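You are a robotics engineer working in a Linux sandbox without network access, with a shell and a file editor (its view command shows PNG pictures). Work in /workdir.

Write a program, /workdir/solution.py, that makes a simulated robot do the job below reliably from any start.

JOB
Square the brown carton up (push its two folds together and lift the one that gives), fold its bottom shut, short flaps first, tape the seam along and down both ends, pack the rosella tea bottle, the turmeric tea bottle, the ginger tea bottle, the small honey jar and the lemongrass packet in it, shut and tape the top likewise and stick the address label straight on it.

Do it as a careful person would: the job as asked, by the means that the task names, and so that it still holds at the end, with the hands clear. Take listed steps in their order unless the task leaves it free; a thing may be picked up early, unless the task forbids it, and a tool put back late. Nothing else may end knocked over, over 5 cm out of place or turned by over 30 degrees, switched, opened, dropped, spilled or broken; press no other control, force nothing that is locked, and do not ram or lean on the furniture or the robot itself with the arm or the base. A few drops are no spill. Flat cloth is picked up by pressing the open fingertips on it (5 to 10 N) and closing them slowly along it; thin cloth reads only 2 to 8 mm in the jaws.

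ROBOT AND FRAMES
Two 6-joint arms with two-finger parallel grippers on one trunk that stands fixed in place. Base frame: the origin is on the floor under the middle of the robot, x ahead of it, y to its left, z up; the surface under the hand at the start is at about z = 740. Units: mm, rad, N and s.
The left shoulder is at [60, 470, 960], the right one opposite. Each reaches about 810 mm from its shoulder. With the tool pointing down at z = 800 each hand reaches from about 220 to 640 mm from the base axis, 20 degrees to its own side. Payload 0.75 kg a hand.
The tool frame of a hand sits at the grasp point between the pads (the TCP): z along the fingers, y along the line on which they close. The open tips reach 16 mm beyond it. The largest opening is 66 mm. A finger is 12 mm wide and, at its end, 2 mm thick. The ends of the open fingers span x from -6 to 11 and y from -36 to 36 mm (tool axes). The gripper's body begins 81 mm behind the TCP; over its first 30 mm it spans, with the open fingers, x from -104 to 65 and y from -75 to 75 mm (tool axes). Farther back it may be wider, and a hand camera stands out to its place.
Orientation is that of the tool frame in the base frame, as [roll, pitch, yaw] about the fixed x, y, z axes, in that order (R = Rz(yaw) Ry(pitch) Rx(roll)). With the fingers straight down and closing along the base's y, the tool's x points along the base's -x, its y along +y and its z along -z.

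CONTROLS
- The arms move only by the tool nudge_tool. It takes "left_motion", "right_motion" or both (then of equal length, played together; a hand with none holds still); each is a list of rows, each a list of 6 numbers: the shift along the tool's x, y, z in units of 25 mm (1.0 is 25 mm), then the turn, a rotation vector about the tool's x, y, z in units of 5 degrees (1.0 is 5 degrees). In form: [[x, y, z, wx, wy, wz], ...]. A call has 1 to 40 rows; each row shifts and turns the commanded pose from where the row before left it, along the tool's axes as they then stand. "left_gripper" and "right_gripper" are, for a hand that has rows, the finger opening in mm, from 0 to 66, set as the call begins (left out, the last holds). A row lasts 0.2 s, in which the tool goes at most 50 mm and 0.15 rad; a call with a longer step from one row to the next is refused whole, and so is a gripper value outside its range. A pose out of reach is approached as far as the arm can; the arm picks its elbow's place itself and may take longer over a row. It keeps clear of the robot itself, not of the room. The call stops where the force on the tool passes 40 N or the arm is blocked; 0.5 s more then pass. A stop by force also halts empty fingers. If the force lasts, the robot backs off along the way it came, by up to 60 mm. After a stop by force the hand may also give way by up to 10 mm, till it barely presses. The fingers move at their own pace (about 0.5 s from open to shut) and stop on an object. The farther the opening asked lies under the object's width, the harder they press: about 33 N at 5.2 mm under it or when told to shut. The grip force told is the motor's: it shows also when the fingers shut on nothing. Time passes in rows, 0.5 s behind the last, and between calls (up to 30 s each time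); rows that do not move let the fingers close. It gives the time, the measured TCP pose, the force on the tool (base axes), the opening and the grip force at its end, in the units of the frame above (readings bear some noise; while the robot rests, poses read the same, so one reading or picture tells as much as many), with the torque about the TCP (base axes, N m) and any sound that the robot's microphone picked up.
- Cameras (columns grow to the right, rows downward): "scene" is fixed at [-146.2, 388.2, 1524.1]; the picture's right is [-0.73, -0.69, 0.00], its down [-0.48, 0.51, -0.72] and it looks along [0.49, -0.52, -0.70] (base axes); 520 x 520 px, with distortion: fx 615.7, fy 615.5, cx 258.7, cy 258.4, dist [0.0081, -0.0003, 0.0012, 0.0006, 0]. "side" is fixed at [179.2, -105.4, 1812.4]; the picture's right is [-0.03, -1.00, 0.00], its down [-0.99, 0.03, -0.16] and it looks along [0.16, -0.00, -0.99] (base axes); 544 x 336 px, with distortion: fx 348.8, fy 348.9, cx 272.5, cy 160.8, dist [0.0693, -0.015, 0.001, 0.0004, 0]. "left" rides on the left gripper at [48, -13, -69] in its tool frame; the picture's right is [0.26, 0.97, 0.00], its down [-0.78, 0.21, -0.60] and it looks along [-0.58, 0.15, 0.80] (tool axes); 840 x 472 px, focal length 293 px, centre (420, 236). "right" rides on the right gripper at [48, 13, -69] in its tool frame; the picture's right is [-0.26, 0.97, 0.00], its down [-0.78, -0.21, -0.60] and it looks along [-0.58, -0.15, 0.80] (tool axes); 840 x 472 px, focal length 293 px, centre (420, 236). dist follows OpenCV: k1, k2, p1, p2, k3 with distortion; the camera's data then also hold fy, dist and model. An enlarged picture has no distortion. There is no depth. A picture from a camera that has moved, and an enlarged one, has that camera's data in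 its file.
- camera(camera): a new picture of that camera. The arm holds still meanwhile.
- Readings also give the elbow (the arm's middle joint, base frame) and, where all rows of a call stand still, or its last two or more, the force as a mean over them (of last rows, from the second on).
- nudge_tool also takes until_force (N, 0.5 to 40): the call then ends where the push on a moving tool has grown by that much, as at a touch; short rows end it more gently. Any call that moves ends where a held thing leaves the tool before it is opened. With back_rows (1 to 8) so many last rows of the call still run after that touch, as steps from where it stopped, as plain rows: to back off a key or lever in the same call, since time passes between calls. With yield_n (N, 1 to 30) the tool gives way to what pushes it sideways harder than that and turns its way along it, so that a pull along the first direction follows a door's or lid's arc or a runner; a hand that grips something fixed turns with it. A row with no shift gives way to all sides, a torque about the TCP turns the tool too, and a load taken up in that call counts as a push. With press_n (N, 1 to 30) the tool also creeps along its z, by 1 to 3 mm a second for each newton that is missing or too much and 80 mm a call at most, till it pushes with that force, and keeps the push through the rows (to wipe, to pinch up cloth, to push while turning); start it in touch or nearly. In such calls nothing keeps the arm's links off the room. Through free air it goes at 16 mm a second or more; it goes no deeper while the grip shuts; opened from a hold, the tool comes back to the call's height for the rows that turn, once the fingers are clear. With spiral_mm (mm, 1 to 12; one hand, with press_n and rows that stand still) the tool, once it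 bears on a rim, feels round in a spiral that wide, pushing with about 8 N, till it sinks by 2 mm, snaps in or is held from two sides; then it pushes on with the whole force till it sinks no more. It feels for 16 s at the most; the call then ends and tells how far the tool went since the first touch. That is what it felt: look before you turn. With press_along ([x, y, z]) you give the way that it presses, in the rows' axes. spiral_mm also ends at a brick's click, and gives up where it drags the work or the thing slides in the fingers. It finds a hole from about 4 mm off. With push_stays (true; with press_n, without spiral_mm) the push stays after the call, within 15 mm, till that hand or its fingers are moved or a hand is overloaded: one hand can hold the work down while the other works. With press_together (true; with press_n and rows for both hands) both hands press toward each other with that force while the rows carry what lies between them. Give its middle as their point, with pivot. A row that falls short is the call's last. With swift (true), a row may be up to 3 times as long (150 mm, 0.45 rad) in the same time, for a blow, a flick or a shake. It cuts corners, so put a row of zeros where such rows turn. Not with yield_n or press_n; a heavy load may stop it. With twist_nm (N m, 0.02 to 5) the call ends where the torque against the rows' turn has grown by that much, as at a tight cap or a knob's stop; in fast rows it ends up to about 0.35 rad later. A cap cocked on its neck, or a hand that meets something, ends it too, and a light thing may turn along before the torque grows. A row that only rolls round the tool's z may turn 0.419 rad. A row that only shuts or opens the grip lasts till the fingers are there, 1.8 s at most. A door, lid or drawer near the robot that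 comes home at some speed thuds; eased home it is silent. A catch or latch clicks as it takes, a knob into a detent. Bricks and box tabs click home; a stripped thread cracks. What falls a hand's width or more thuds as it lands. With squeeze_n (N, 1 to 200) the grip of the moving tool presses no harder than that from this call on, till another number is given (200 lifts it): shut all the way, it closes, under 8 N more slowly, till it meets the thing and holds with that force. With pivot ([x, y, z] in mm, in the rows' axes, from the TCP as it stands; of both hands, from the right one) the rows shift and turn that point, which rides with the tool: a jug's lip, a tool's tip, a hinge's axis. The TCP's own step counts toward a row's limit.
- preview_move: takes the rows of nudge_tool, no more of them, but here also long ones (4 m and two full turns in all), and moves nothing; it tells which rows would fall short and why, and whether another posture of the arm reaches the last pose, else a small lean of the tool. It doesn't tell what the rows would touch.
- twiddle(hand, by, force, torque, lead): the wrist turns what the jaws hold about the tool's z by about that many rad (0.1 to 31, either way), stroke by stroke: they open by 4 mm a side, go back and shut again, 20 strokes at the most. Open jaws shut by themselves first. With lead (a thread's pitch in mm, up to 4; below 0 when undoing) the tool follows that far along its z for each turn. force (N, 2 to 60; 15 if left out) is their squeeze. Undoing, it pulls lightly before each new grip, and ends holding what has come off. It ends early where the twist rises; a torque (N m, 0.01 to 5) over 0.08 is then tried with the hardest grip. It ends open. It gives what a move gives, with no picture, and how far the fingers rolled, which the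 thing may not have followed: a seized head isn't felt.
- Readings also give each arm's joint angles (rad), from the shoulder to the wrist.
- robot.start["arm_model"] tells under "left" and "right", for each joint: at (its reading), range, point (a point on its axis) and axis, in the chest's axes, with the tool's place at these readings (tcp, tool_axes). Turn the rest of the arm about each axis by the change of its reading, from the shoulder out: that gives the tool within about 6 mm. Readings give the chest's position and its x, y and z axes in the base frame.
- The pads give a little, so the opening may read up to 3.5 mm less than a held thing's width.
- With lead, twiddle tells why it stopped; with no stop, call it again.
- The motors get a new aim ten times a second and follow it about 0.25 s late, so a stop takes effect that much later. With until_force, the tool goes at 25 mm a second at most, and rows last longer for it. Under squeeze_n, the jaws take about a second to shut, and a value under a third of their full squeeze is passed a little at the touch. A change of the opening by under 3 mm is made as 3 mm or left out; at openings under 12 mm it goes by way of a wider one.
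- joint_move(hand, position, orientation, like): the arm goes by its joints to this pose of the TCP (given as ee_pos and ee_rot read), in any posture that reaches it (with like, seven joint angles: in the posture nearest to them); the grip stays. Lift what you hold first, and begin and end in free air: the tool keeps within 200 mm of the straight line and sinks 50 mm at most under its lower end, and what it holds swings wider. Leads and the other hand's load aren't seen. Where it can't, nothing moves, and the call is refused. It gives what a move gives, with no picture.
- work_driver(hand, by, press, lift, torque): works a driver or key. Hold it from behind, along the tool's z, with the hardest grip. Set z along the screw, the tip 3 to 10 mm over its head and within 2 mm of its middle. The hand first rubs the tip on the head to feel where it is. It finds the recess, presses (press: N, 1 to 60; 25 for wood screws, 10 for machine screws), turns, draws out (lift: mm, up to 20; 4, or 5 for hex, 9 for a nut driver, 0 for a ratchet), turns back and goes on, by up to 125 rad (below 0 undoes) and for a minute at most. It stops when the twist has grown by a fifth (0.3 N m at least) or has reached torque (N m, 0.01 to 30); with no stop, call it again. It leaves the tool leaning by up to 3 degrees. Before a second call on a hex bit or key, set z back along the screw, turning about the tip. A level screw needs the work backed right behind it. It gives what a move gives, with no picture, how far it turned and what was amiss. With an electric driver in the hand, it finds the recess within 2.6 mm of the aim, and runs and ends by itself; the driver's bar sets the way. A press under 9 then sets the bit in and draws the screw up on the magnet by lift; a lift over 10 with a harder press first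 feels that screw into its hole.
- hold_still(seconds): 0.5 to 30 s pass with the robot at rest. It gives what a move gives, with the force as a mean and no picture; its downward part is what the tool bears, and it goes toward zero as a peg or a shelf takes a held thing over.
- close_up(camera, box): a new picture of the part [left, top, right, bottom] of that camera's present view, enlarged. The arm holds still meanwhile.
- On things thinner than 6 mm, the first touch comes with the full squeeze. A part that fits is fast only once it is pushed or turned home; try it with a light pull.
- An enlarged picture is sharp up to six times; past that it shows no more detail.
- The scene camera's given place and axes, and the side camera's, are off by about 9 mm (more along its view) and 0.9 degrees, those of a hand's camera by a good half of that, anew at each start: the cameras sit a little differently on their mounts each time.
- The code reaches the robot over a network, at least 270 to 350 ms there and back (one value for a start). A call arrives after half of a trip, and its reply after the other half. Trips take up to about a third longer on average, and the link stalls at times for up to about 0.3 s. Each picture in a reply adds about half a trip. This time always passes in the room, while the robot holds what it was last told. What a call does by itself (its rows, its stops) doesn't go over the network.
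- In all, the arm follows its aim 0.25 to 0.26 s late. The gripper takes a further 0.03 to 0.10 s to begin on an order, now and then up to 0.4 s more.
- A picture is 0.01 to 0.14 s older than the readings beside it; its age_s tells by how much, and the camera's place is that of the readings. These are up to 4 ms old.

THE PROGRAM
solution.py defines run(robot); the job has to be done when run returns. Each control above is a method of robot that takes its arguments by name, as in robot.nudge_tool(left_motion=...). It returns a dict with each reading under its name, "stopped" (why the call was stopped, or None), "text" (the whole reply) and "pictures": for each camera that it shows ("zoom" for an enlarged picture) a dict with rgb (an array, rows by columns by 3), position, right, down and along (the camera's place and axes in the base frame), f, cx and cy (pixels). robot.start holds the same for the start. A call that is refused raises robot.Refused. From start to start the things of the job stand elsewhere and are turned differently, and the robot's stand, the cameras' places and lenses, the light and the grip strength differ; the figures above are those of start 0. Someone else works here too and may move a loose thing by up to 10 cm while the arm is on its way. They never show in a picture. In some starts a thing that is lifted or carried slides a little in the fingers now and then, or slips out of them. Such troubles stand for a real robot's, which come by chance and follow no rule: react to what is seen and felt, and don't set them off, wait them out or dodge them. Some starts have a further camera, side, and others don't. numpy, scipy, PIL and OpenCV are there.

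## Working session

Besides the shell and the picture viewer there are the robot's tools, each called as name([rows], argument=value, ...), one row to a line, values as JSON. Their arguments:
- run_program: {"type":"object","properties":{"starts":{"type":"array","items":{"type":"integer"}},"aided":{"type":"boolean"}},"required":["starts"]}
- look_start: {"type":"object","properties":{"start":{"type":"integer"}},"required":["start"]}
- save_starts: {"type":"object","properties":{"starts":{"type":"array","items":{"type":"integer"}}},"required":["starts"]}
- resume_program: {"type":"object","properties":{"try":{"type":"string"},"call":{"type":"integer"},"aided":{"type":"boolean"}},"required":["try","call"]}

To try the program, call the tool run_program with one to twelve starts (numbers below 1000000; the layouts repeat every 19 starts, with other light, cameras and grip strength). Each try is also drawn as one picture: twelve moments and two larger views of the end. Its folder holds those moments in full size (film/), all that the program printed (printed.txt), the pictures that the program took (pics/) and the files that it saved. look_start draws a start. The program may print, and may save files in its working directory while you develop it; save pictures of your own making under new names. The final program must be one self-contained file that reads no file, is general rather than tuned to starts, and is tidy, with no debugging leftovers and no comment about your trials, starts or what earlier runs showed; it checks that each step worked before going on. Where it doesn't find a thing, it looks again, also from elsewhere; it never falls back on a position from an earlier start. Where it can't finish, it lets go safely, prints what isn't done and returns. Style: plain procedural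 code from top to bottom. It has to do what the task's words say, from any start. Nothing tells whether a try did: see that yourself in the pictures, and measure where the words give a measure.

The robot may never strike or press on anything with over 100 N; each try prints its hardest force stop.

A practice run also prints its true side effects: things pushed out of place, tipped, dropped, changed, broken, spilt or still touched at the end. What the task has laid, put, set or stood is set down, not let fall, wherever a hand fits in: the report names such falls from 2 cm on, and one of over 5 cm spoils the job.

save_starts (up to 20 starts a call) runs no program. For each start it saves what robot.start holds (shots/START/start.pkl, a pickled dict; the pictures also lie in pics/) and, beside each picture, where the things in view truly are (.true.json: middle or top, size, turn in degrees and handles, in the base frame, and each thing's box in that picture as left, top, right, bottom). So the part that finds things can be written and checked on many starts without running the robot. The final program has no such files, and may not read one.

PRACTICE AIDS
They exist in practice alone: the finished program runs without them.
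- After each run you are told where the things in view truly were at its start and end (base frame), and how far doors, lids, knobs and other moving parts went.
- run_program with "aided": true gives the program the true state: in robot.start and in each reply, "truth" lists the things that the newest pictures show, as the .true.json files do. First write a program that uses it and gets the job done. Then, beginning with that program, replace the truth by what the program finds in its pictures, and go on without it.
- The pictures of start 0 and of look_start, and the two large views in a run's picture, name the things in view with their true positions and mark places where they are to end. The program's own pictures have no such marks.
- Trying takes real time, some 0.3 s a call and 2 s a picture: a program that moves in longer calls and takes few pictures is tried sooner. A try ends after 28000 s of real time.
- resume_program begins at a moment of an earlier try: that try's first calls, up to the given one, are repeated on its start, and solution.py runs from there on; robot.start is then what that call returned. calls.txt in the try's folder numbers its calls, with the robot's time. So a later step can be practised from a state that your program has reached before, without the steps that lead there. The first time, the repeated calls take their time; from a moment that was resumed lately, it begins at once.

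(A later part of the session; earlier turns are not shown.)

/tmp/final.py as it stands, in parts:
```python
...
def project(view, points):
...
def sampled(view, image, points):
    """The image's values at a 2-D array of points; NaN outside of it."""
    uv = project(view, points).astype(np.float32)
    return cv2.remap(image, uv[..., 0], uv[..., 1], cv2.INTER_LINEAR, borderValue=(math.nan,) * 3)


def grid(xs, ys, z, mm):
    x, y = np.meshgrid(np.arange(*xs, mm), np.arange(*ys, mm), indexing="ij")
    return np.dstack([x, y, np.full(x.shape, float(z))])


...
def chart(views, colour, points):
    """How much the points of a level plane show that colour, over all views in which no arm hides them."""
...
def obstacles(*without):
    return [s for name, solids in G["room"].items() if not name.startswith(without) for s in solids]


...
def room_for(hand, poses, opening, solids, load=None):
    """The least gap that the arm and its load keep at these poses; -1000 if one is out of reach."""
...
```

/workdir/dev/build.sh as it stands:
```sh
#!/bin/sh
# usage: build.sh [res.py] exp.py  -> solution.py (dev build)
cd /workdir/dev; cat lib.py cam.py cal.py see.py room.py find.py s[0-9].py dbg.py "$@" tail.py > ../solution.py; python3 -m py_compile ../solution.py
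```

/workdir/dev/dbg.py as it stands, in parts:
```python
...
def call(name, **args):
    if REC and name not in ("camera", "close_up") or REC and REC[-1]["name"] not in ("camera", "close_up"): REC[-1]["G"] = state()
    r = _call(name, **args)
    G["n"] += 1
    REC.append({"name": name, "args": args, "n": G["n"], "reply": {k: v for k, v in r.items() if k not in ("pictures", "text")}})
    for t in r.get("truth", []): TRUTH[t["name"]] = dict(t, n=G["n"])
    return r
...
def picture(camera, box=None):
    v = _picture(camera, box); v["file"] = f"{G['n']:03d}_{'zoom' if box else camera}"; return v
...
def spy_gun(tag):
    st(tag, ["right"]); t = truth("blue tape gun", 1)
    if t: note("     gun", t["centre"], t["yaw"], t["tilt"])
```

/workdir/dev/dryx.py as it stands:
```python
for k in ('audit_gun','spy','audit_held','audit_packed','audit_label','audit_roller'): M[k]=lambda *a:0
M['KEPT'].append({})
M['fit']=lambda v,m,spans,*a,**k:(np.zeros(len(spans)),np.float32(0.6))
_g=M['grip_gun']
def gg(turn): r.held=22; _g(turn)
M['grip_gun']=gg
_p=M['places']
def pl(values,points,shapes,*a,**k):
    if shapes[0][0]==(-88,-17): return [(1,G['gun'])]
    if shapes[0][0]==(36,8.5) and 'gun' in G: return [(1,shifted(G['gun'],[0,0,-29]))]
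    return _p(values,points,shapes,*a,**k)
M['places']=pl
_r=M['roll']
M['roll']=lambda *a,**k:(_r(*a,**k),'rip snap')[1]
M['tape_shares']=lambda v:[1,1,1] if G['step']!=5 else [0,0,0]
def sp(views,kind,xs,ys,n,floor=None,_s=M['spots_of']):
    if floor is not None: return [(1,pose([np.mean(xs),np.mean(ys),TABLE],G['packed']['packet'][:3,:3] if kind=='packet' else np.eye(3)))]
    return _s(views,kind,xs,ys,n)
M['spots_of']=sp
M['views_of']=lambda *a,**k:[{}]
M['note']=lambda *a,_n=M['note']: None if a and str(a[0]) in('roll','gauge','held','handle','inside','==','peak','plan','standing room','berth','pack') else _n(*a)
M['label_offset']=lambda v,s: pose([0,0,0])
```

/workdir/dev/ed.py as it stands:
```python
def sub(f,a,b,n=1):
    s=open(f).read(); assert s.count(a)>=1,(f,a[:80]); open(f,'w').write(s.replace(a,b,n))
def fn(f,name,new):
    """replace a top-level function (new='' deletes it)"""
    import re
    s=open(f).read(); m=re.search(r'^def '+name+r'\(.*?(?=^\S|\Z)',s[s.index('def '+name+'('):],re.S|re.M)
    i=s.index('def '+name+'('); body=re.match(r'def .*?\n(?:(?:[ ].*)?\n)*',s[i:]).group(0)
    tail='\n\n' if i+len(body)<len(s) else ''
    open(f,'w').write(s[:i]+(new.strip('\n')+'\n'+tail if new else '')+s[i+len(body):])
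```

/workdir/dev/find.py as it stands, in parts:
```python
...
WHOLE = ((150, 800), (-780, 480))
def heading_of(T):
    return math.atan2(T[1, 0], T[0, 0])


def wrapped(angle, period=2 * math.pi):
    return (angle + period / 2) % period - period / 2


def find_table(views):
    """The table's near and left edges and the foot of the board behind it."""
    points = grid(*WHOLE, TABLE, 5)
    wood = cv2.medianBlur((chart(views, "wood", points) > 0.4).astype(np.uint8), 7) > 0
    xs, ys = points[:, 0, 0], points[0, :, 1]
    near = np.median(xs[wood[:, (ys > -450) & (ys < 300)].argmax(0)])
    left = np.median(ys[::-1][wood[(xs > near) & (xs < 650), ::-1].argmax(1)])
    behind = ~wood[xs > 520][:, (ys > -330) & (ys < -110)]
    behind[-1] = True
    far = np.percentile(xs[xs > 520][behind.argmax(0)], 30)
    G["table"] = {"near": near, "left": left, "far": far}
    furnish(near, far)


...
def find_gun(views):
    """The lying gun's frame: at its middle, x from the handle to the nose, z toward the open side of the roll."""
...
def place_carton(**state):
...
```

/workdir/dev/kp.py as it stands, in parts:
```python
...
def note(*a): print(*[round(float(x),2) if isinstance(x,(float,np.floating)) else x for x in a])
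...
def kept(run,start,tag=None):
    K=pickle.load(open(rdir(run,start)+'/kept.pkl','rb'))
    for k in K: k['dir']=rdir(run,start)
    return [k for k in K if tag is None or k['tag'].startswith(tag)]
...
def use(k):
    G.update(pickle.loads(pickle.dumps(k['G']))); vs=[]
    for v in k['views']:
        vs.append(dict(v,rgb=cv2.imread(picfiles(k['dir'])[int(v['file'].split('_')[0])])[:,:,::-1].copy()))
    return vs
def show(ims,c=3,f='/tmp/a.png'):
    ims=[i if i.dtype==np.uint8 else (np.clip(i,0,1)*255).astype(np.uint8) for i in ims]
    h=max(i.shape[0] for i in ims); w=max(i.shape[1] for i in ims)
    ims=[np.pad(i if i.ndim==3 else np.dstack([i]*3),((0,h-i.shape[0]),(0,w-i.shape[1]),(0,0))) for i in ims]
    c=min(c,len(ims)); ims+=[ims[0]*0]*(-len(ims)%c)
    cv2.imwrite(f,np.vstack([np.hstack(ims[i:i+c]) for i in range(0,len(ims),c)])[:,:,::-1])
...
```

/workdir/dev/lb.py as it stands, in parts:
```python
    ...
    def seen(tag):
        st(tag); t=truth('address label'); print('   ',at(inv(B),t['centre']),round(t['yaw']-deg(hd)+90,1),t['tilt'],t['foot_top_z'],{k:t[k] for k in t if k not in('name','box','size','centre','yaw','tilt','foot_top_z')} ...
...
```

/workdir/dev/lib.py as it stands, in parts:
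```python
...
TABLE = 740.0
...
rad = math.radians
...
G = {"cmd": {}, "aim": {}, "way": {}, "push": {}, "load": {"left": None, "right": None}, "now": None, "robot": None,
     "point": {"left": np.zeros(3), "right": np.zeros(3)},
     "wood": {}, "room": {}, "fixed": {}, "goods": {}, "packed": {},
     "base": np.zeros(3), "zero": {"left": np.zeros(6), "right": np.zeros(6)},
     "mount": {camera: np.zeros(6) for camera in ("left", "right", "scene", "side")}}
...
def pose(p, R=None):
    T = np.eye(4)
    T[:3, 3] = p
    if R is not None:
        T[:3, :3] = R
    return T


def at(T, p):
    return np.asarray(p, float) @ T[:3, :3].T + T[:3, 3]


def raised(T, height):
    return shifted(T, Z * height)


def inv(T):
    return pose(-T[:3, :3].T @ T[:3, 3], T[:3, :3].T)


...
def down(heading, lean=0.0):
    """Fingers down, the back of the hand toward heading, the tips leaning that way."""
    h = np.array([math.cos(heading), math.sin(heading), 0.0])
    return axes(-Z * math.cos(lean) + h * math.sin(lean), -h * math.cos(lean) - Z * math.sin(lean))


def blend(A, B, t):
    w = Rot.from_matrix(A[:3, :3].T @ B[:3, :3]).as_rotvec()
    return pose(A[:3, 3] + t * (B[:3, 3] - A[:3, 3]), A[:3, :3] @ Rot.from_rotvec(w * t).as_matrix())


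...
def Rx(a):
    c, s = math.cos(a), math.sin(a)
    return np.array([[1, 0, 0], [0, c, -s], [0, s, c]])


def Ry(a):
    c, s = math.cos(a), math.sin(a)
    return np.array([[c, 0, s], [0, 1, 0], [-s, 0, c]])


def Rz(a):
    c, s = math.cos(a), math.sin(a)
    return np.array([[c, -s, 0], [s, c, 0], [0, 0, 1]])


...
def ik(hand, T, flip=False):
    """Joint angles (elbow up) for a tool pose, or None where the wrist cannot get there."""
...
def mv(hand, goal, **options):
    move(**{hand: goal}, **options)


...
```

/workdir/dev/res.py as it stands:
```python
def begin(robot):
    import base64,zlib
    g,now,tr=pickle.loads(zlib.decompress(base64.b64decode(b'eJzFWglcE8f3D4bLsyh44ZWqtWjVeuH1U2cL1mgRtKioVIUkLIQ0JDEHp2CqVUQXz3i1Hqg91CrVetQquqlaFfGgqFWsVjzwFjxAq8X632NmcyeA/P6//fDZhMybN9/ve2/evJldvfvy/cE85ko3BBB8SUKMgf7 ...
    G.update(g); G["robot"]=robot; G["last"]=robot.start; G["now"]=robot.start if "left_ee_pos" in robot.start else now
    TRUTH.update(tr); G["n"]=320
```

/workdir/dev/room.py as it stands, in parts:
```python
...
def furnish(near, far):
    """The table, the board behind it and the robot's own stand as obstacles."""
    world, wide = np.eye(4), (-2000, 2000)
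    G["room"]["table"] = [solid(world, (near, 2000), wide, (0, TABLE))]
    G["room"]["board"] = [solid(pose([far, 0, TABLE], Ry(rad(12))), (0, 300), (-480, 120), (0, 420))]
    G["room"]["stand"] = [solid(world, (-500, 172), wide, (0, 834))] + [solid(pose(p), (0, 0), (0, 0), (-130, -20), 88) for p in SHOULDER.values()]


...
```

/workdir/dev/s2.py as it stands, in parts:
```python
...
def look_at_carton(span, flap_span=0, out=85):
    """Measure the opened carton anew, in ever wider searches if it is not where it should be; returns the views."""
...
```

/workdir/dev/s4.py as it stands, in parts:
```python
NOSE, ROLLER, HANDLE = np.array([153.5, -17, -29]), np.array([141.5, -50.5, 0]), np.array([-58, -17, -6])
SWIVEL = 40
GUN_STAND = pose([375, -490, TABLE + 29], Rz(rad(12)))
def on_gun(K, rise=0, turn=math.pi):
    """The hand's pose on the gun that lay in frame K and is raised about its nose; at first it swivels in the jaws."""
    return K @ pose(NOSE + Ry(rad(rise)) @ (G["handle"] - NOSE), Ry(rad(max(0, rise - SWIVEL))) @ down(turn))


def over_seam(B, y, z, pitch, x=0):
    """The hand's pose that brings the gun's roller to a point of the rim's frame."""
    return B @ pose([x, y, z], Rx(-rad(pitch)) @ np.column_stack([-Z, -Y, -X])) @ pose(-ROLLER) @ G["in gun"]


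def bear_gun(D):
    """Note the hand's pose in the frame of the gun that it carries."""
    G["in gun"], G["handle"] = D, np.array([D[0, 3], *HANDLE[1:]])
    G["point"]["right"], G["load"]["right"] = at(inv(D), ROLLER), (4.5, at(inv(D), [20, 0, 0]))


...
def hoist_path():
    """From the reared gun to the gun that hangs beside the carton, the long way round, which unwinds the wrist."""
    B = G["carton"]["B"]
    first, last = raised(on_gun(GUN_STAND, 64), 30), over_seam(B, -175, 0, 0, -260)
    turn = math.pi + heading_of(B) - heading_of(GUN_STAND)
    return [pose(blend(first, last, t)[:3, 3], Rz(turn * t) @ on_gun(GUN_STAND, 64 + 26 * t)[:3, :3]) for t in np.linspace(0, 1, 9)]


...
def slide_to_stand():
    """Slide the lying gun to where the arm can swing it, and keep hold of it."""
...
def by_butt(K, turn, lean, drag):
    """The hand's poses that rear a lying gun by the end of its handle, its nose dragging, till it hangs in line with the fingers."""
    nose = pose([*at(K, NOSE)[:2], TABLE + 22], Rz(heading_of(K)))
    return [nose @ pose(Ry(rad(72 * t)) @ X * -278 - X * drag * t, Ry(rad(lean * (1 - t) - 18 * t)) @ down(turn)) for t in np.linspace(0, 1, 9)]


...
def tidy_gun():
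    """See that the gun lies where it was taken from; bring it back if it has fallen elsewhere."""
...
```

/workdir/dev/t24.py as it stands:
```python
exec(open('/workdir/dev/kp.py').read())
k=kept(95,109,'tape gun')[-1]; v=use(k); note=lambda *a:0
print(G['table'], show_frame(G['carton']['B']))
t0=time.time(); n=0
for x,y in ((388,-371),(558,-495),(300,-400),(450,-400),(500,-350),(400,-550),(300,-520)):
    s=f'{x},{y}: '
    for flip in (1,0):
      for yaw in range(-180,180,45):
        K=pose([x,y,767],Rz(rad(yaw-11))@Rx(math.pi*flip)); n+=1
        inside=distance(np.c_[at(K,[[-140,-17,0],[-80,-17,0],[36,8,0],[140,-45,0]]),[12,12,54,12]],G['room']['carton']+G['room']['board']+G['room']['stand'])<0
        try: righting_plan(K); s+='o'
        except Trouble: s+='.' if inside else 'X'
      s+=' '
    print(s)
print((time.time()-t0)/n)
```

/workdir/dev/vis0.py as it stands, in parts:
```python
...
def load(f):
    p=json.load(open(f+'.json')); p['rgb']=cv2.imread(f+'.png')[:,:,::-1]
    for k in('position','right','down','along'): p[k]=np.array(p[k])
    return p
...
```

View /tmp/a.png

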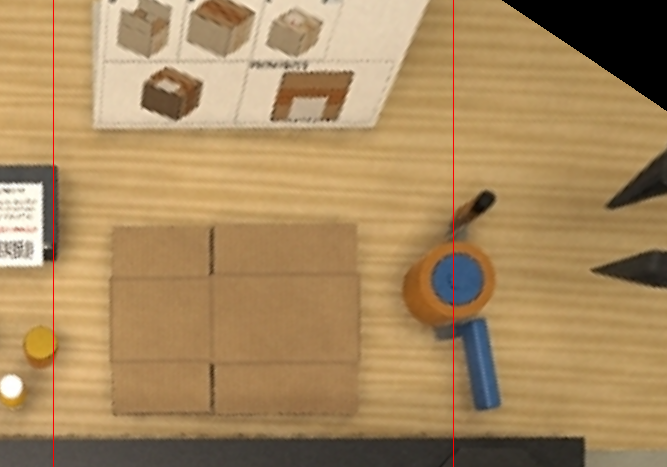

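```bash
cd /workdir/dev; cat > t25.py <<'E'
exec(open('/workdir/dev/kp.py').read())
k=kept(95,109,'tape gun')[-1]; v=use(k)
for turn in (0,math.pi):
  for lean in (-20,-10,0,10,20):
    r=by_butt(GUN_STAND,turn,lean,-25)
    print(round(turn),lean,r[0][:3,3],[round(room_for('right',[T],50,obstacles('gun','table'))) for T in r], ik('right',r[0]))
import glob
for d in sorted(glob.glob('/workdir/shots/*/pics/*scene.true.json'))[:1]:
    import json; print([t['name'] for t in json.load(open(d))] if isinstance(json.load(open(d)),list) else json.load(open(d)).keys())
E
python3 t25.py
```

```text
0 -20 [ 256.76 -532.51  762.  ] [-10, 17, 47, 63, 92, 129, 171, 190, 194] [-0.53  0.15  2.83  2.    0.26 -2.73]
0 -10 [ 256.76 -532.51  762.  ] [1, 31, 54, 70, 98, 134, 174, 191, 194] [-0.4   0.13  2.75  0.7   0.16 -1.3 ]
0 0 [ 256.76 -532.51  762.  ] [16, 44, 62, 78, 105, 139, 178, 192, 194] [-0.31  0.16  2.64  0.    0.33 -0.52]
0 10 [ 256.76 -532.51  762.  ] [32, 58, 71, 86, 112, 145, 182, 193, 194] [-0.24  0.23  2.53 -0.15  0.54 -0.31]
0 20 [ 256.76 -532.51  762.  ] [49, 70, 81, 95, 119, 151, 186, 193, 194] [-0.18  0.32  2.42 -0.19  0.74 -0.22]
3 -20 [ 256.76 -532.51  762.  ] [-20, 3, 11, 27, 57, 95, 137, 180, 194] [-0.53  0.15  2.83  2.    0.26  0.41]
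3 -10 [ 256.76 -532.51  762.  ] [0, 11, 18, 37, 67, 103, 142, 183, 194] [-0.4   0.13  2.75  0.7   0.16  1.84]
3 0 [ 256.76 -532.51  762.  ] [17, 21, 29, 48, 77, 111, 148, 186, 194] [-0.31  0.16  2.64  0.    0.33  2.62]
3 10 [ 256.76 -532.51  762.  ] [34, 34, 42, 61, 88, 120, 154, 189, 194] [-0.24  0.23  2.53 -0.15  0.54  2.83]
3 20 [ 256.76 -532.51  762.  ] [52, 50, 56, 74, 99, 128, 160, 192, 194] [-0.18  0.32  2.42 -0.19  0.74  2.92]
dict_keys(['time_s', 'things'])
```

```bash
cd /workdir/dev; cat > t25.py <<'E'
exec(open('/workdir/dev/kp.py').read())
k=kept(95,109,'tape gun')[-1]; v=use(k)
K=pose([558,-495,767],Rz(rad(169))@Rx(math.pi))
turn=math.pi;lean=35;drag=25
first, last = heading_of(K) + turn, turn + math.pi * (K[2, 2] < 0)
rising, sinking = by_butt(K, turn, lean, drag), by_butt(GUN_STAND, last, 0, -25)[::-1]
swivel = wrapped(heading_of(GUN_STAND) + last - first)
across = [pose(blend(rising[-1], sinking[0], t)[:3, 3], down(first + swivel * t)) for t in np.linspace(0, 1, 12)]
across = [raised(T, 45) for T in [rising[-1], *across, sinking[0]]]
for T in across: print(T[:3,3], round(room_for('right',[T],50,obstacles('gun','table'))), ik('right',T))
E
python3 t25.py
```

```text
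[ 512.95 -503.56 1071.39] -1000 [-0.09  0.68  0.53  0.04  2.25  0.12]
[ 512.95 -503.56 1071.39] 129 [-0.07  0.35  1.05  0.    1.74  0.12]
[ 508.96 -502.09 1071.39] 131 [-0.07  0.33  1.08  0.    1.73  0.08]
[ 504.97 -500.62 1071.39] 134 [-0.07  0.31  1.11  0.    1.72  0.05]
[ 500.99 -499.15 1071.39] 136 [-0.07  0.3   1.13  0.    1.71  0.02]
[ 497.   -497.68 1071.39] 139 [-0.06  0.28  1.16  0.    1.71 -0.02]
[ 493.02 -496.2  1071.39] 143 [-0.06  0.26  1.18  0.    1.7  -0.05]
[ 489.03 -494.73 1071.39] 146 [-0.06  0.25  1.2   0.    1.69 -0.08]
[ 485.05 -493.26 1071.39] 150 [-0.05  0.23  1.22  0.    1.68 -0.12]
[ 481.06 -491.79 1071.39] 154 [-0.05  0.22  1.25  0.    1.68 -0.15]
[ 477.08 -490.32 1071.39] 158 [-0.05  0.2   1.27  0.    1.67 -0.19]
[ 473.09 -488.85 1071.39] 162 [-0.05  0.19  1.29  0.    1.67 -0.22]
[ 469.1  -487.38 1071.39] 167 [-0.04  0.17  1.31  0.    1.66 -0.25]
[ 469.1  -487.38 1071.39] 195 [-0.09 -0.03  1.6   0.09  1.27 -0.31]
```

```bash
cd /workdir/dev; cat > edit1.py <<'E'
from ed import *
fn('s4.py','by_butt','''def by_butt(K, turn, leans, drag):
    """The hand's poses that rear a lying gun by the end of its handle, its nose dragging, till it hangs."""
    nose = pose([*at(K, NOSE)[:2], TABLE + 22], Rz(heading_of(K)))
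    stages = np.linspace([0, 0, leans[0]], [72, drag, leans[1]], 9)
    return [nose @ pose(Ry(rad(rise)) @ X * -278 - X * back, Ry(rad(lean)) @ down(turn)) for rise, back, lean in stages]
''')
sub('s4.py','by_butt(K, turn, lean, drag), by_butt(GUN_STAND, last, 0, -25)','by_butt(K, turn, (lean, 0), drag), by_butt(GUN_STAND, last, (8, -40), -25)')
sub('s4.py','[rising[-1], *across, sinking[0]]','across + sinking[:1]')
E
python3 edit1.py; rm edit1.py; python3 t24.py
cat > e47.py <<'E'


def drop(goal):
    with contextlib.suppress(Trouble):
        mv("right", goal, step=18, grip=25)
    call("hold_still", seconds=1.5); picture("side"); spy_gun("DROPPED")
    G["load"]["right"] = None
    mv("right", hoist_path()[-1], step=18)
    tidy_gun()
    place_carton(flaps=[70, 70, 90, 90]); look_at_carton(15, 30, out=160)
def run(robot):
    begin(robot); G["step"] = 4; G["gun taken"] = True
    B = G["carton"]["B"]
    mv("right", hoist_path(), step=18)
    drop(over_seam(B, -152, -30, -5, -110))
    for i in (2, 6):
        G["handle"] = HANDLE
        slide_to_stand()
        mv("right", [on_gun(GUN_STAND, rise) for rise in (10, 20, 30, 40, 50, 62)], step=12)
        bear_gun(pose(HANDLE, Ry(-rad(SWIVEL)) @ down(math.pi))); del G["room"]["gun"]
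        path = hoist_path()
        mv("right", path[:i], step=18)
        with contextlib.suppress(Trouble):
            mv("right", path[i], step=18, grip=25)
        call("hold_still", seconds=1.5); picture("side"); spy_gun("DROPPED")
        tidy_gun()
        place_carton(flaps=[70, 70, 90, 90]); look_at_carton(15, 30, out=160)
E
./build.sh res.py e47.py
```

```text
{'near': np.float64(195.0), 'left': np.float64(475.0), 'far': np.float64(660.0)} (359.2,-160.7,67.1)
388,-371: ooX.oooo oXXooooo 
558,-495: o.oooooo X.oooooo 
300,-400: oooo..oo o.oo.ooo 
450,-400: oooXoooo ooXooooo 
500,-350: oooXXooo ooXXoooo 
400,-550: oooooooo oooooooo 
300,-520: oooo..oo oooo.ooo 
0.44999024484838757
```

resume_program(try="094_start109", call=320, aided=true)

```text
start 109: the program ran to its end; ended at 705 s after 48 calls; force stops 0; side effects: none; picture: runs/096_start109/film.png
truly, at the start (base frame, mm): brown carton middle [363.0, -75.0, 742.0], turned -90.0 degrees; rosella tea bottle middle [421.0, 278.0, 795.0], turned 113.0 degrees; brown carton inside top [303.0, -75.0, 818.0], turned -90.0 degrees; turmeric tea bottle middle [247.0, 180.0, 795.0], turned -92.0 degrees; ginger tea bottle middle [251.0, 255.0, 795.0], turned -106.0 degrees; small honey jar middle [316.0, 140.0, 772.0], turned 88.0 degrees; lemongrass packet middle [334.0, 259.0, 770.0], turned 87.0 degrees; address label middle [478.0, 175.0, 815.0], turned -90.0 degrees; brown carton left bottom flap middle [263.0, -40.0, 748.0], turned to 0.0 degrees (shut 90.0, open 0.0); brown carton front bottom flap middle [259.0, -75.0, 742.0], turned to 0.0 degrees (shut 90.0, open 0.0); brown carton left wall middle [363.0, -40.0, 748.0], turned to 2.0 degrees (shut 90.0, open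 0.0); brown carton back bottom flap middle [259.0, -225.0, 751.0], turned to 0.0 degrees (shut 90.0, open 0.0); brown carton left top flap middle [463.0, -40.0, 748.0], turned to 0.0 degrees (shut 90.0, open 0.0); brown carton back wall middle [363.0, -225.0, 751.0], turned to 178.0 degrees (shut 90.0, open 0.0); brown carton front top flap middle [467.0, -75.0, 742.0], turned to 0.0 degrees (shut 90.0, open 0.0); brown carton right bottom flap middle [263.0, -260.0, 744.0], turned to -0.0 degrees (shut 90.0, open 0.0)
truly, at the end (base frame, mm): brown carton middle [322.0, -230.0, 881.0], turned -23.0 degrees; rosella tea bottle middle [421.0, 278.0, 795.0], turned 113.0 degrees; brown carton inside top [352.0, -159.0, 941.0], turned -23.0 degrees; turmeric tea bottle middle [247.0, 180.0, 795.0], turned -92.0 degrees; ginger tea bottle middle [251.0, 255.0, 795.0], turned -106.0 degrees; small honey jar middle [362.0, 151.0, 772.0], turned 86.0 degrees; lemongrass packet middle [334.0, 259.0, 770.0], turned 87.0 degrees; address label middle [478.0, 175.0, 815.0], turned -90.0 degrees; brown carton front bottom flap middle [333.0, -204.0, 973.0], turned to 46.4 degrees (shut 90.0, open 0.0); brown carton right bottom flap middle [423.0, -187.0, 939.0], turned to 95.9 degrees (shut 90.0, open 0.0); brown carton right wall middle [458.0, -203.0, 881.0], turned to 87.4 degrees (shut 90.0, open 0.0); brown carton back bottom flap middle [377.0, -116.0, 973.0], turned to 46.6 degrees (shut 90.0, open 0.0); brown carton left bottom flap middle [286.0, -133.0, 941.0], turned to 92.7 degrees (shut 90.0, open 0.0); blue tape gun middle [563.0, -430.0, 769.0], turned 128.0 degrees; brown carton front top flap middle [322.0, -229.0, 778.0], turned to 0.4 degrees (shut 90.0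, open 0.0); label feeder middle [504.0, 175.0, 777.0], turned -90.0 degrees
truly, parts that move: brown carton left bottom flap turns from 90 (shut) to 0 (open) degrees: 0 at the start, 0 to 92.7 on the way, 92.7 at the end; brown carton front bottom flap turns from 90 (shut) to 0 (open) degrees: 0 at the start, 0 to 46.4 on the way, 46.4 at the end; brown carton left wall turns from 90 (shut) to 0 (open) degrees: 2 at the start, 2 to 2 on the way, 2 at the end; brown carton back bottom flap turns from 90 (shut) to 0 (open) degrees: 0 at the start, 0 to 46.6 on the way, 46.6 at the end; brown carton left top flap turns from 90 (shut) to 0 (open) degrees: 0 at the start, 0 to 0 on the way, 0 at the end; brown carton back wall turns from 90 (shut) to 0 (open) degrees: 178 at the start, 92.6 to 178 on the way, 92.6 at the end; brown carton front top flap turns from 90 (shut) to 0 (open) degrees: 0 at the start, 0 to 0.4 on the way, 0.4 at the end; brown carton right bottom flap turns from 90 (shut) to 0 (open) degrees: -0 at the start, -0 to 95.9 on the way, 95.9 at the end
```

```bash
cd /workdir/runs/096_start109; cut -c1-260 log.txt
```

```text
DROPPED #325 t=645 |r [ 505 -334 1120] e=[-1  1  7] F=[-7  0 -2] g=25.0
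     gun [ 568.1 -431.   769. ] 128.2 0
gun 0.75 (566,-429,128) (array([ 568.1, -431. ,  769. ]), 128.2, 0)
righting -24 -14
TROUBLE the tape gun lies where the hand cannot take it
gun 0.76 (567,-430,128) (array([ 568.1, -431. ,  769. ]), 128.2, 0)
righting -24 -15
TROUBLE the tape gun lies where the hand cannot take it
gun 0.76 (567,-430,128) (array([ 568.1, -431. ,  769. ]), 128.2, 0)
righting -24 -15
TROUBLE the tape gun lies where the hand cannot take it
gun 0.76 (567,-429,128) (array([ 568.1, -431. ,  769. ]), 128.2, 0)
righting -24 -15
TROUBLE the tape gun lies where the hand cannot take it
gun 0.76 (567,-429,128) (array([ 568.1, -431. ,  769. ]), 128.2, 0)
righting -24 -15
TROUBLE the tape gun lies where the hand cannot take it
gun 0.76 (567,-429,128) (array([ 568.1, -431. ,  769. ]), 128.2, 0)
righting -24 -15
TROUBLE the tape gun lies where the hand cannot take it
CRASH ['tidy_gun()', 'raise Trouble("the tape gun cannot be put back")', '<run_path>.Trouble: the tape gun cannot be put back'] None
END 368 703 MB 239
```

View /workdir/runs/096_start109/film.png

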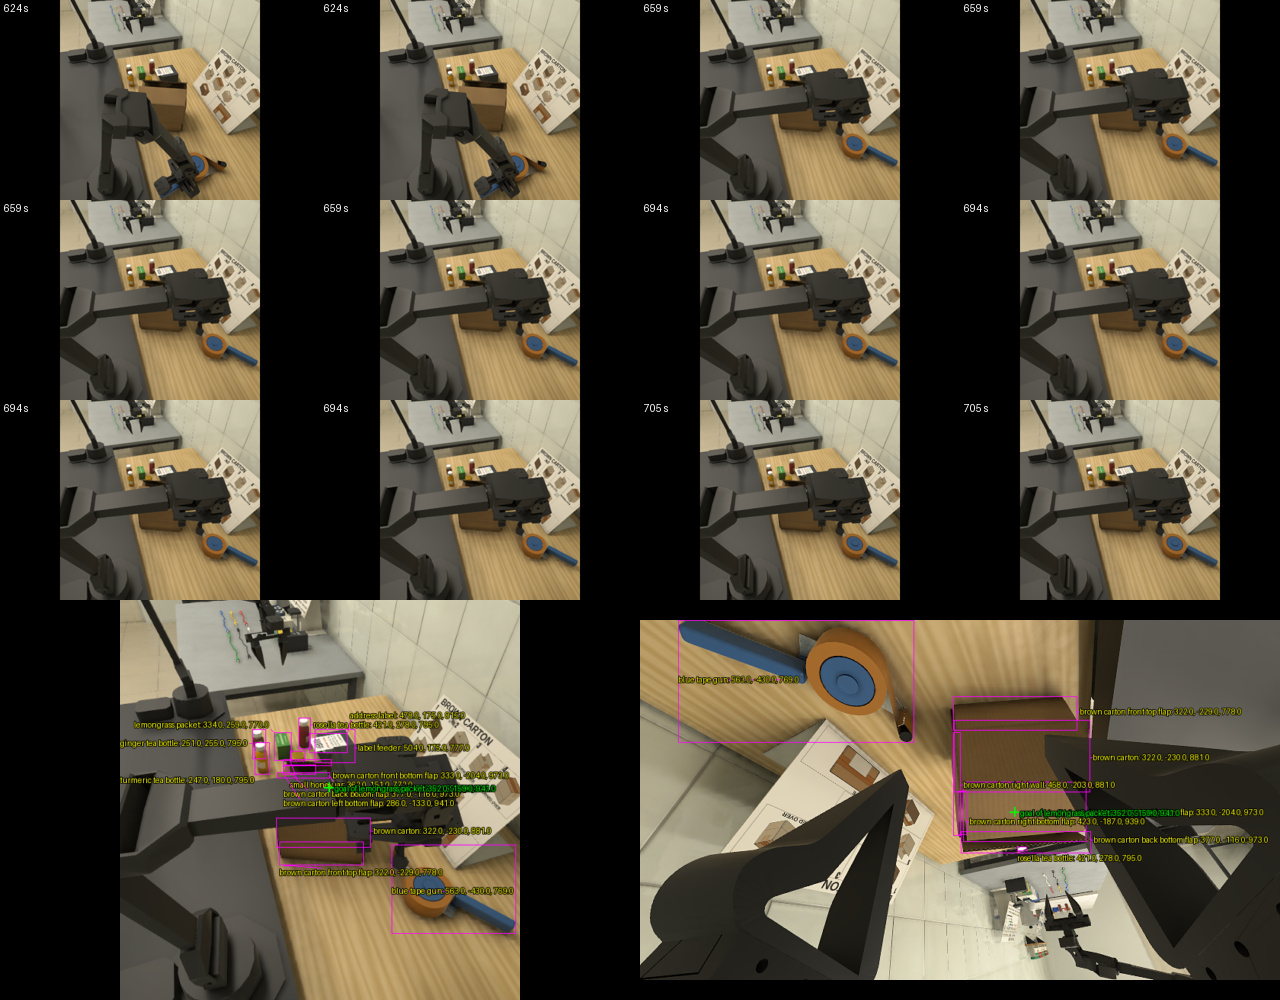

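```bash
cd /workdir/dev; cat > t25.py <<'E'
exec(open('/workdir/dev/kp.py').read())
k=kept(96,109,'tape gun')[-1]; v=use(k); K=find_gun(v)
for turn in (0,math.pi):
  for lean in (-20,0,20,35):
    r=by_butt(K,turn,(lean,0),25)
    print(round(turn),lean,{n:round(room_for('right',r,50,G['room'][n])) for n in ('board','carton')})
for d in sorted(glob.glob('/workdir/runs/08[36]_start*'))+glob.glob('/workdir/runs/094_*'):
    run,start=int(d[14:17]),int(d.split('start')[1])
    try: v=use(kept(run,start)[0])
    except Exception as e: continue
    points = grid(*WHOLE, TABLE, 5)
    wood = cv2.medianBlur((chart(v, "wood", points) > 0.4).astype(np.uint8), 7) > 0
    xs, ys = points[:, 0, 0], points[0, :, 1]; far=G['table']['far']
    out=[]
    for dx in (10,25,50):
        row=wood[np.abs(xs-far-dx).argmin()]
        out.append(ys[row&(ys<-200)].max())
    print(start%19,far,out)
E
python3 t25.py 2>&1 | grep -v WARN
```

```text
Traceback (most recent call last):
  File "/workdir/dev/t25.py", line 2, in <module>
    k=kept(96,109,'tape gun')[-1]; v=use(k); K=find_gun(v)
                                               ~~~~~~~~^^^
  File "find", line 85, in find_gun
NameError: name 'truth' is not defined. Did you mean: 'touch'?
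```

```bash
cd /workdir/dev; echo "truth=lambda *a,**k:None" >> kp.py; python3 t25.py 2>&1 | grep -v WARN
```

```text
gun 0.76 (566.8,-429.4,128.1) None
0 -20 {'board': -1000, 'carton': -1000}
0 0 {'board': -1000, 'carton': -1000}
0 20 {'board': -26, 'carton': 149}
0 35 {'board': -15, 'carton': 129}
3 -20 {'board': -1000, 'carton': -1000}
3 0 {'board': -1000, 'carton': -1000}
3 20 {'board': -26, 'carton': 158}
3 35 {'board': -15, 'carton': 129}
13 745.0 [np.float64(-620.0), np.float64(-630.0), np.float64(-640.0)]
1 750.0 [np.float64(-420.0), np.float64(-425.0), np.float64(-430.0)]
8 623.0 [np.float64(-250.0), np.float64(-330.0), np.float64(-405.0)]
11 665.0 [np.float64(-630.0), np.float64(-635.0), np.float64(-655.0)]
12 715.0 [np.float64(-460.0), np.float64(-465.0), np.float64(-470.0)]
14 660.0 [np.float64(-365.0), np.float64(-370.0), np.float64(-370.0)]
16 665.0 [np.float64(-510.0), np.float64(-515.0), np.float64(-520.0)]
18 715.0 [np.float64(-500.0), np.float64(-510.0), np.float64(-520.0)]
0 658.0 [np.float64(-450.0), np.float64(-460.0), np.float64(-465.0)]
2 705.0 [np.float64(-515.0), np.float64(-525.0), np.float64(-205.0)]
6 660.0 [np.float64(-460.0), np.float64(-470.0), np.float64(-480.0)]
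9 660.0 [np.float64(-530.0), np.float64(-535.0), np.float64(-550.0)]
3 665.0 [np.float64(-380.0), np.float64(-415.0), np.float64(-420.0)]
4 660.0 [np.float64(-485.0), np.float64(-490.0), np.float64(-490.0)]
5 600.0 [np.float64(-435.0), np.float64(-440.0), np.float64(-450.0)]
7 760.0 [np.float64(-435.0), np.float64(-440.0), np.float64(-445.0)]
10 743.0 [np.float64(-445.0), np.float64(-555.0), np.float64(-215.0)]
13 750.0 [np.float64(-625.0), np.float64(-630.0), np.float64(-295.0)]
15 595.0 [np.float64(-265.0), np.float64(-340.0), np.float64(-345.0)]
17 640.0 [np.float64(-405.0), np.float64(-405.0), np.float64(-410.0)]
8 623.0 [np.float64(-250.0), np.float64(-325.0), np.float64(-405.0)]
12 710.0 [np.float64(-455.0), np.float64(-460.0), np.float64(-465.0)]
14 660.0 [np.float64(-365.0), np.float64(-370.0), np.float64(-380.0)]
16 665.0 [np.float64(-505.0), np.float64(-510.0), np.float64(-510.0)]
14 660.0 [np.float64(-365.0), np.float64(-370.0), np.float64(-375.0)]
```

```bash
cd /workdir/dev; grep -n "furnish\|\"board\"\|'board'" *.py | grep -v "^t[0-9]\|^e[0-9]\|^res" | cut -c1-220; grep -n "far" dry2.py | cut -c1-250
```

```text
dry2.py:43:        near=NEAR.get(s,185); G['table']={'near':near,'left':420,'far':max(600,d['address label']['centre'][0]+110)}; furnish(near,G['table']['far']); G['room']['unknown']=[]; rest(); return []
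find.py:39:    furnish(near, far)
room.py:12:def furnish(near, far):
room.py:16:    G["room"]["board"] = [solid(pose([far, 0, TABLE], Ry(rad(12))), (0, 300), (-480, 120), (0, 420))]
s1.py:31:    furnish(175, 560)
s2.py:248:        go("right", next((T for T in poses if room_for("right", [T], 66, G["room"]["board"]) > 20), poses[-1]), 66)
s4.py:257:        if room_for("right", [over_seam(B, -138, z, pitch) for z in (-51, 8)], 22, G["room"]["board"], butt) > 12:
43:        near=NEAR.get(s,185); G['table']={'near':near,'left':420,'far':max(600,d['address label']['centre'][0]+110)}; furnish(near,G['table']['far']); G['room']['unknown']=[]; rest(); return []
```

```bash
cd /workdir/dev; cat > edit1.py <<'E'
from ed import *
sub('room.py','def furnish(near, far):','def furnish(near, far, right):')
sub('room.py','(0, 300), (-480, 120)','(0, 300), (right, 120)')
sub('s1.py','furnish(175, 560)','furnish(175, 560, -480)')
sub('find.py','''    G["table"] = {"near": near, "left": left, "far": far}
    furnish(near, far)''','''    right = np.where(wood & (ys < -200), ys, ys[0])[(xs >= far) & (xs < far + 70)].max(1).min()
    G["table"] = {"near": near, "left": left, "far": far}
    note("board", far, right)  #D
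    furnish(near, far, min(right - 10, -380))''')
sub('dry2.py',"furnish(near,G['table']['far'])","furnish(near,G['table']['far'],{13:-660,11:-670,16:-535,18:-535,2:-540,9:-565,10:-570,14:-390,15:-380,17:-425,8:-425}.get(s,-490))")
E
python3 edit1.py; rm edit1.py
cat > t25.py <<'E'
exec(open('/workdir/dev/kp.py').read())
ims=[];seen=set()
for d in sorted(glob.glob('/workdir/runs/08[36]_start*')):
    run,start=int(d[14:17]),int(d.split('start')[1])
    if start%19 in seen: continue
    try: v=use(kept(run,start)[0])
    except Exception as e: continue
    seen.add(start%19); note=lambda *a:0; find_table(v)
    F,h,_=G['room']['board'][0]; right=inv(F)[1,3]-h[1]; far=G['table']['far']
    P=grid((480,900),(-780,-100),740,3); acc=np.nanmedian([sampled(w,w['rgb'].astype(np.float32),P) for w in v],0)
    im=np.nan_to_num(acc).astype(np.uint8)
    cv2.rectangle(im,(int((right+780)/3),int((far-480)/3)),(400,400),(255,0,0),1); im=im[::-1,::-1].copy(); cv2.putText(im,str(start%19),(190,130),0,0.6,(0,0,255),2); ims.append(im)
show(ims,5)
E
python3 t25.py 2>&1 | grep -v "WARN\|Warn\|nanmed"
```

```text
(no output)
```

View /tmp/a.png

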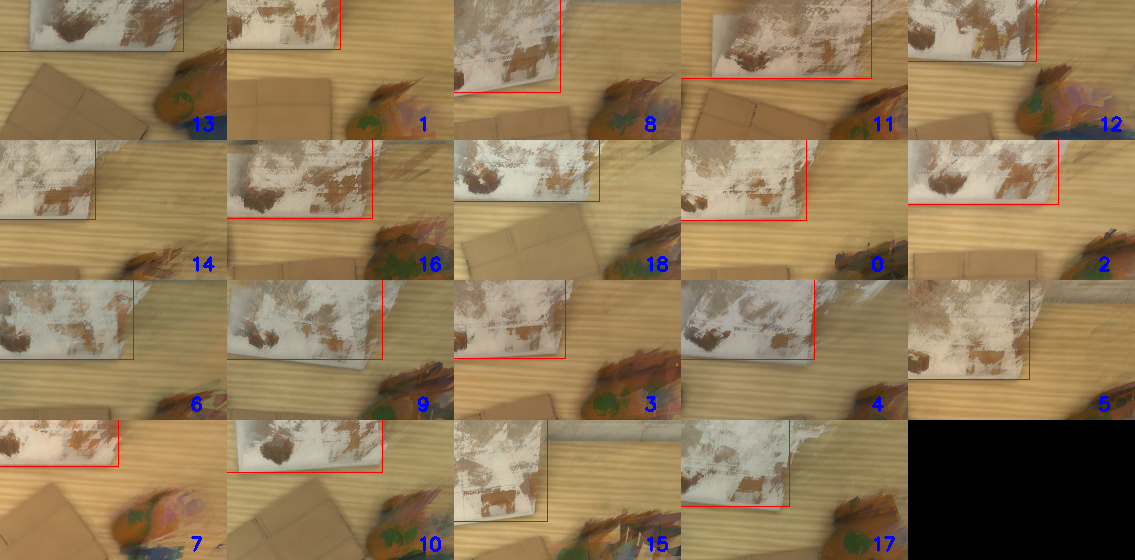

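```bash
cd /workdir/dev; sed -i 's/G\["gun taken"\] = True$/G["gun taken"] = True; furnish(195, 660, -390)/' e47.py; ./build.sh res.py e47.py
```

```text
(no output)
```

resume_program(try="094_start109", call=320, aided=true)

```text
start 109: the program ran to its end; ended at 785 s after 76 calls; force stops 0; side effects: none; picture: runs/097_start109/film.png
truly, at the start (base frame, mm): brown carton middle [363.0, -75.0, 742.0], turned -90.0 degrees; rosella tea bottle middle [421.0, 278.0, 795.0], turned 113.0 degrees; brown carton inside top [303.0, -75.0, 818.0], turned -90.0 degrees; turmeric tea bottle middle [247.0, 180.0, 795.0], turned -92.0 degrees; ginger tea bottle middle [251.0, 255.0, 795.0], turned -106.0 degrees; small honey jar middle [316.0, 140.0, 772.0], turned 88.0 degrees; lemongrass packet middle [334.0, 259.0, 770.0], turned 87.0 degrees; address label middle [478.0, 175.0, 815.0], turned -90.0 degrees; brown carton left bottom flap middle [263.0, -40.0, 748.0], turned to 0.0 degrees (shut 90.0, open 0.0); brown carton front bottom flap middle [259.0, -75.0, 742.0], turned to 0.0 degrees (shut 90.0, open 0.0); brown carton left wall middle [363.0, -40.0, 748.0], turned to 2.0 degrees (shut 90.0, open 0.0); brown carton back bottom flap middle [259.0, -225.0, 751.0], turned to 0.0 degrees (shut 90.0, open 0.0); brown carton left top flap middle [463.0, -40.0, 748.0], turned to 0.0 degrees (shut 90.0, open 0.0); brown carton back wall middle [363.0, -225.0, 751.0], turned to 178.0 degrees (shut 90.0, open 0.0); brown carton front top flap middle [467.0, -75.0, 742.0], turned to 0.0 degrees (shut 90.0, open 0.0); brown carton right bottom flap middle [263.0, -260.0, 744.0], turned to -0.0 degrees (shut 90.0, open 0.0)
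truly, at the end (base frame, mm): brown carton middle [322.0, -230.0, 881.0], turned -23.0 degrees; rosella tea bottle middle [421.0, 278.0, 795.0], turned 113.0 degrees; brown carton inside top [352.0, -159.0, 941.0], turned -23.0 degrees; turmeric tea bottle middle [247.0, 180.0, 795.0], turned -92.0 degrees; ginger tea bottle middle [251.0, 255.0, 795.0], turned -106.0 degrees; small honey jar middle [362.0, 151.0, 772.0], turned 86.0 degrees; lemongrass packet middle [334.0, 259.0, 770.0], turned 87.0 degrees; address label middle [478.0, 175.0, 815.0], turned -90.0 degrees; blue tape gun middle [355.0, -478.0, 789.0], turned -4.0 degrees; label feeder middle [504.0, 175.0, 777.0], turned -90.0 degrees; brown carton front bottom flap middle [333.0, -204.0, 973.0], turned to 46.4 degrees (shut 90.0, open 0.0); brown carton right bottom flap middle [423.0, -187.0, 939.0], turned to 95.9 degrees (shut 90.0, open 0.0); brown carton right wall middle [458.0, -203.0, 881.0], turned to 87.4 degrees (shut 90.0, open 0.0); brown carton front top flap middle [322.0, -229.0, 778.0], turned to 0.4 degrees (shut 90.0, open 0.0)
truly, parts that move: brown carton left bottom flap turns from 90 (shut) to 0 (open) degrees: 0 at the start, 0 to 92.7 on the way, 92.7 at the end; brown carton front bottom flap turns from 90 (shut) to 0 (open) degrees: 0 at the start, 0 to 46.4 on the way, 46.4 at the end; brown carton left wall turns from 90 (shut) to 0 (open) degrees: 2 at the start, 2 to 87.4 on the way, 87.4 at the end; brown carton back bottom flap turns from 90 (shut) to 0 (open) degrees: 0 at the start, 0 to 46.6 on the way, 46.6 at the end; brown carton left top flap turns from 90 (shut) to 0 (open) degrees: 0 at the start, 0 to 0 on the way, -0 at the end; brown carton back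 wall turns from 90 (shut) to 0 (open) degrees: 178 at the start, 92.6 to 178 on the way, 92.6 at the end; brown carton front top flap turns from 90 (shut) to 0 (open) degrees: 0 at the start, 0 to 0.4 on the way, 0.4 at the end; brown carton right bottom flap turns from 90 (shut) to 0 (open) degrees: -0 at the start, -0 to 95.9 on the way, 95.9 at the end
```

```bash
cd /workdir/runs/097_start109; cut -c1-200 log.txt
```

```text
DROPPED #325 t=645 |r [ 506 -334 1119] e=[0 1 6] F=[-5 -1 -2] g=25.0
     gun [ 568.1 -431.   769. ] 128.2 0
gun 0.75 (567,-430,128) (array([ 568.1, -431. ,  769. ]), 128.2, 0)
righting 19 29
gun gripped #340 t=670 |r [ 658 -519  762] e=[2 1 0] F=[-12   0   3] g=21.8
across #342 t=685 |r [ 469 -488 1070] e=[ 0  0 -1] F=[ 8 -1 -2] g=21.8
     gun [ 500.2 -465.2  930. ] 11.2 82
laid #344 t=696 |r [ 257 -532  762] e=[0 1 0] F=[-2  1  2] g=21.8
     gun [ 384.3 -492.6  769. ] 10.2 1
gun 0.78 (384,-490,11) (array([ 384.3, -492.6,  769. ]), 10.2, 0)
carton 0.54 #359 (359,-161,67) shear -1 flaps [47 48 94 98] | off [2.  0.4 0.5] yaw -0.3 th 87 [46.6, 46.4, 92.7, 95.9]
handle 0.96 [-8.2 -0.5]
gun gripped #367 t=733 |r [ 330 -517  764] e=[0 0 1] F=[ 1 -1  7] g=21.8
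DROPPED #373 t=747 |r [ 456 -486 1019] e=[0 1 5] F=[10  3  0] g=25.6
     gun [ 467.3 -482.3  881. ] 18.2 82
overturned 0.57 0.37 [ 361.4 -493.9] -5
gun 0.35 False (array([ 360.2, -479.6,  789. ]), -3.8, 90)
overturned 0.54 0.36 [ 362.2 -494.4] -5
gun 0.34 False (array([ 360.2, -479.6,  789. ]), -3.8, 90)
overturned 0.54 0.36 [ 362.2 -494.4] -5
gun 0.34 False (array([ 360.2, -479.6,  789. ]), -3.8, 90)
overturned 0.54 0.36 [ 362.2 -494.4] -5
gun 0.34 False (array([ 360.2, -479.6,  789. ]), -3.8, 90)
overturned 0.52 0.34 [ 362.1 -494.8] -5
gun 0.3 False (array([ 360.2, -479.6,  789. ]), -3.8, 90)
CRASH ['look_for_gun()', 'G["gun"] = sought(find_gun, "tape gun", [picture("right")] + views_of(G["gun"][:3, 3], 280, ()))', 'raise Trouble(f"the {what} cannot be seen")', '<run_path>.Trouble: the tap
END 396 784 MB 248
```

```bash
cd /workdir/dev; cat > t26.py <<'E'
exec(open('/workdir/dev/kp.py').read())
k=kept(97,109,'tape gun')[-1]; v=use(k); t=k['truth']['blue tape gun']; print(t)
ims=[]
for w in [v[0],v[1],v[2],v[-1]]:
    c=project(w,t['centre']); r=w['K'][0,0]*175/at(inv(w['T']),t['centre'])[2]
    ims.append(cv2.warpAffine(w['rgb'],np.array([[200/r,0,200-c[0]*200/r],[0,200/r,200-c[1]*200/r]]),(400,400),flags=cv2.INTER_CUBIC))
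show(ims,2)
E
python3 t26.py
```

```text
{'name': 'blue tape gun', 'centre': array([ 360.2, -479.6,  789. ]), 'size': [307.0, 125.0, 58.0], 'yaw': -3.8, 'tilt': 90, 'foot_top_z': [676.0, 903.0], 'handles': [[262.0, -471.0, 772.0]], 'n': 396}
```

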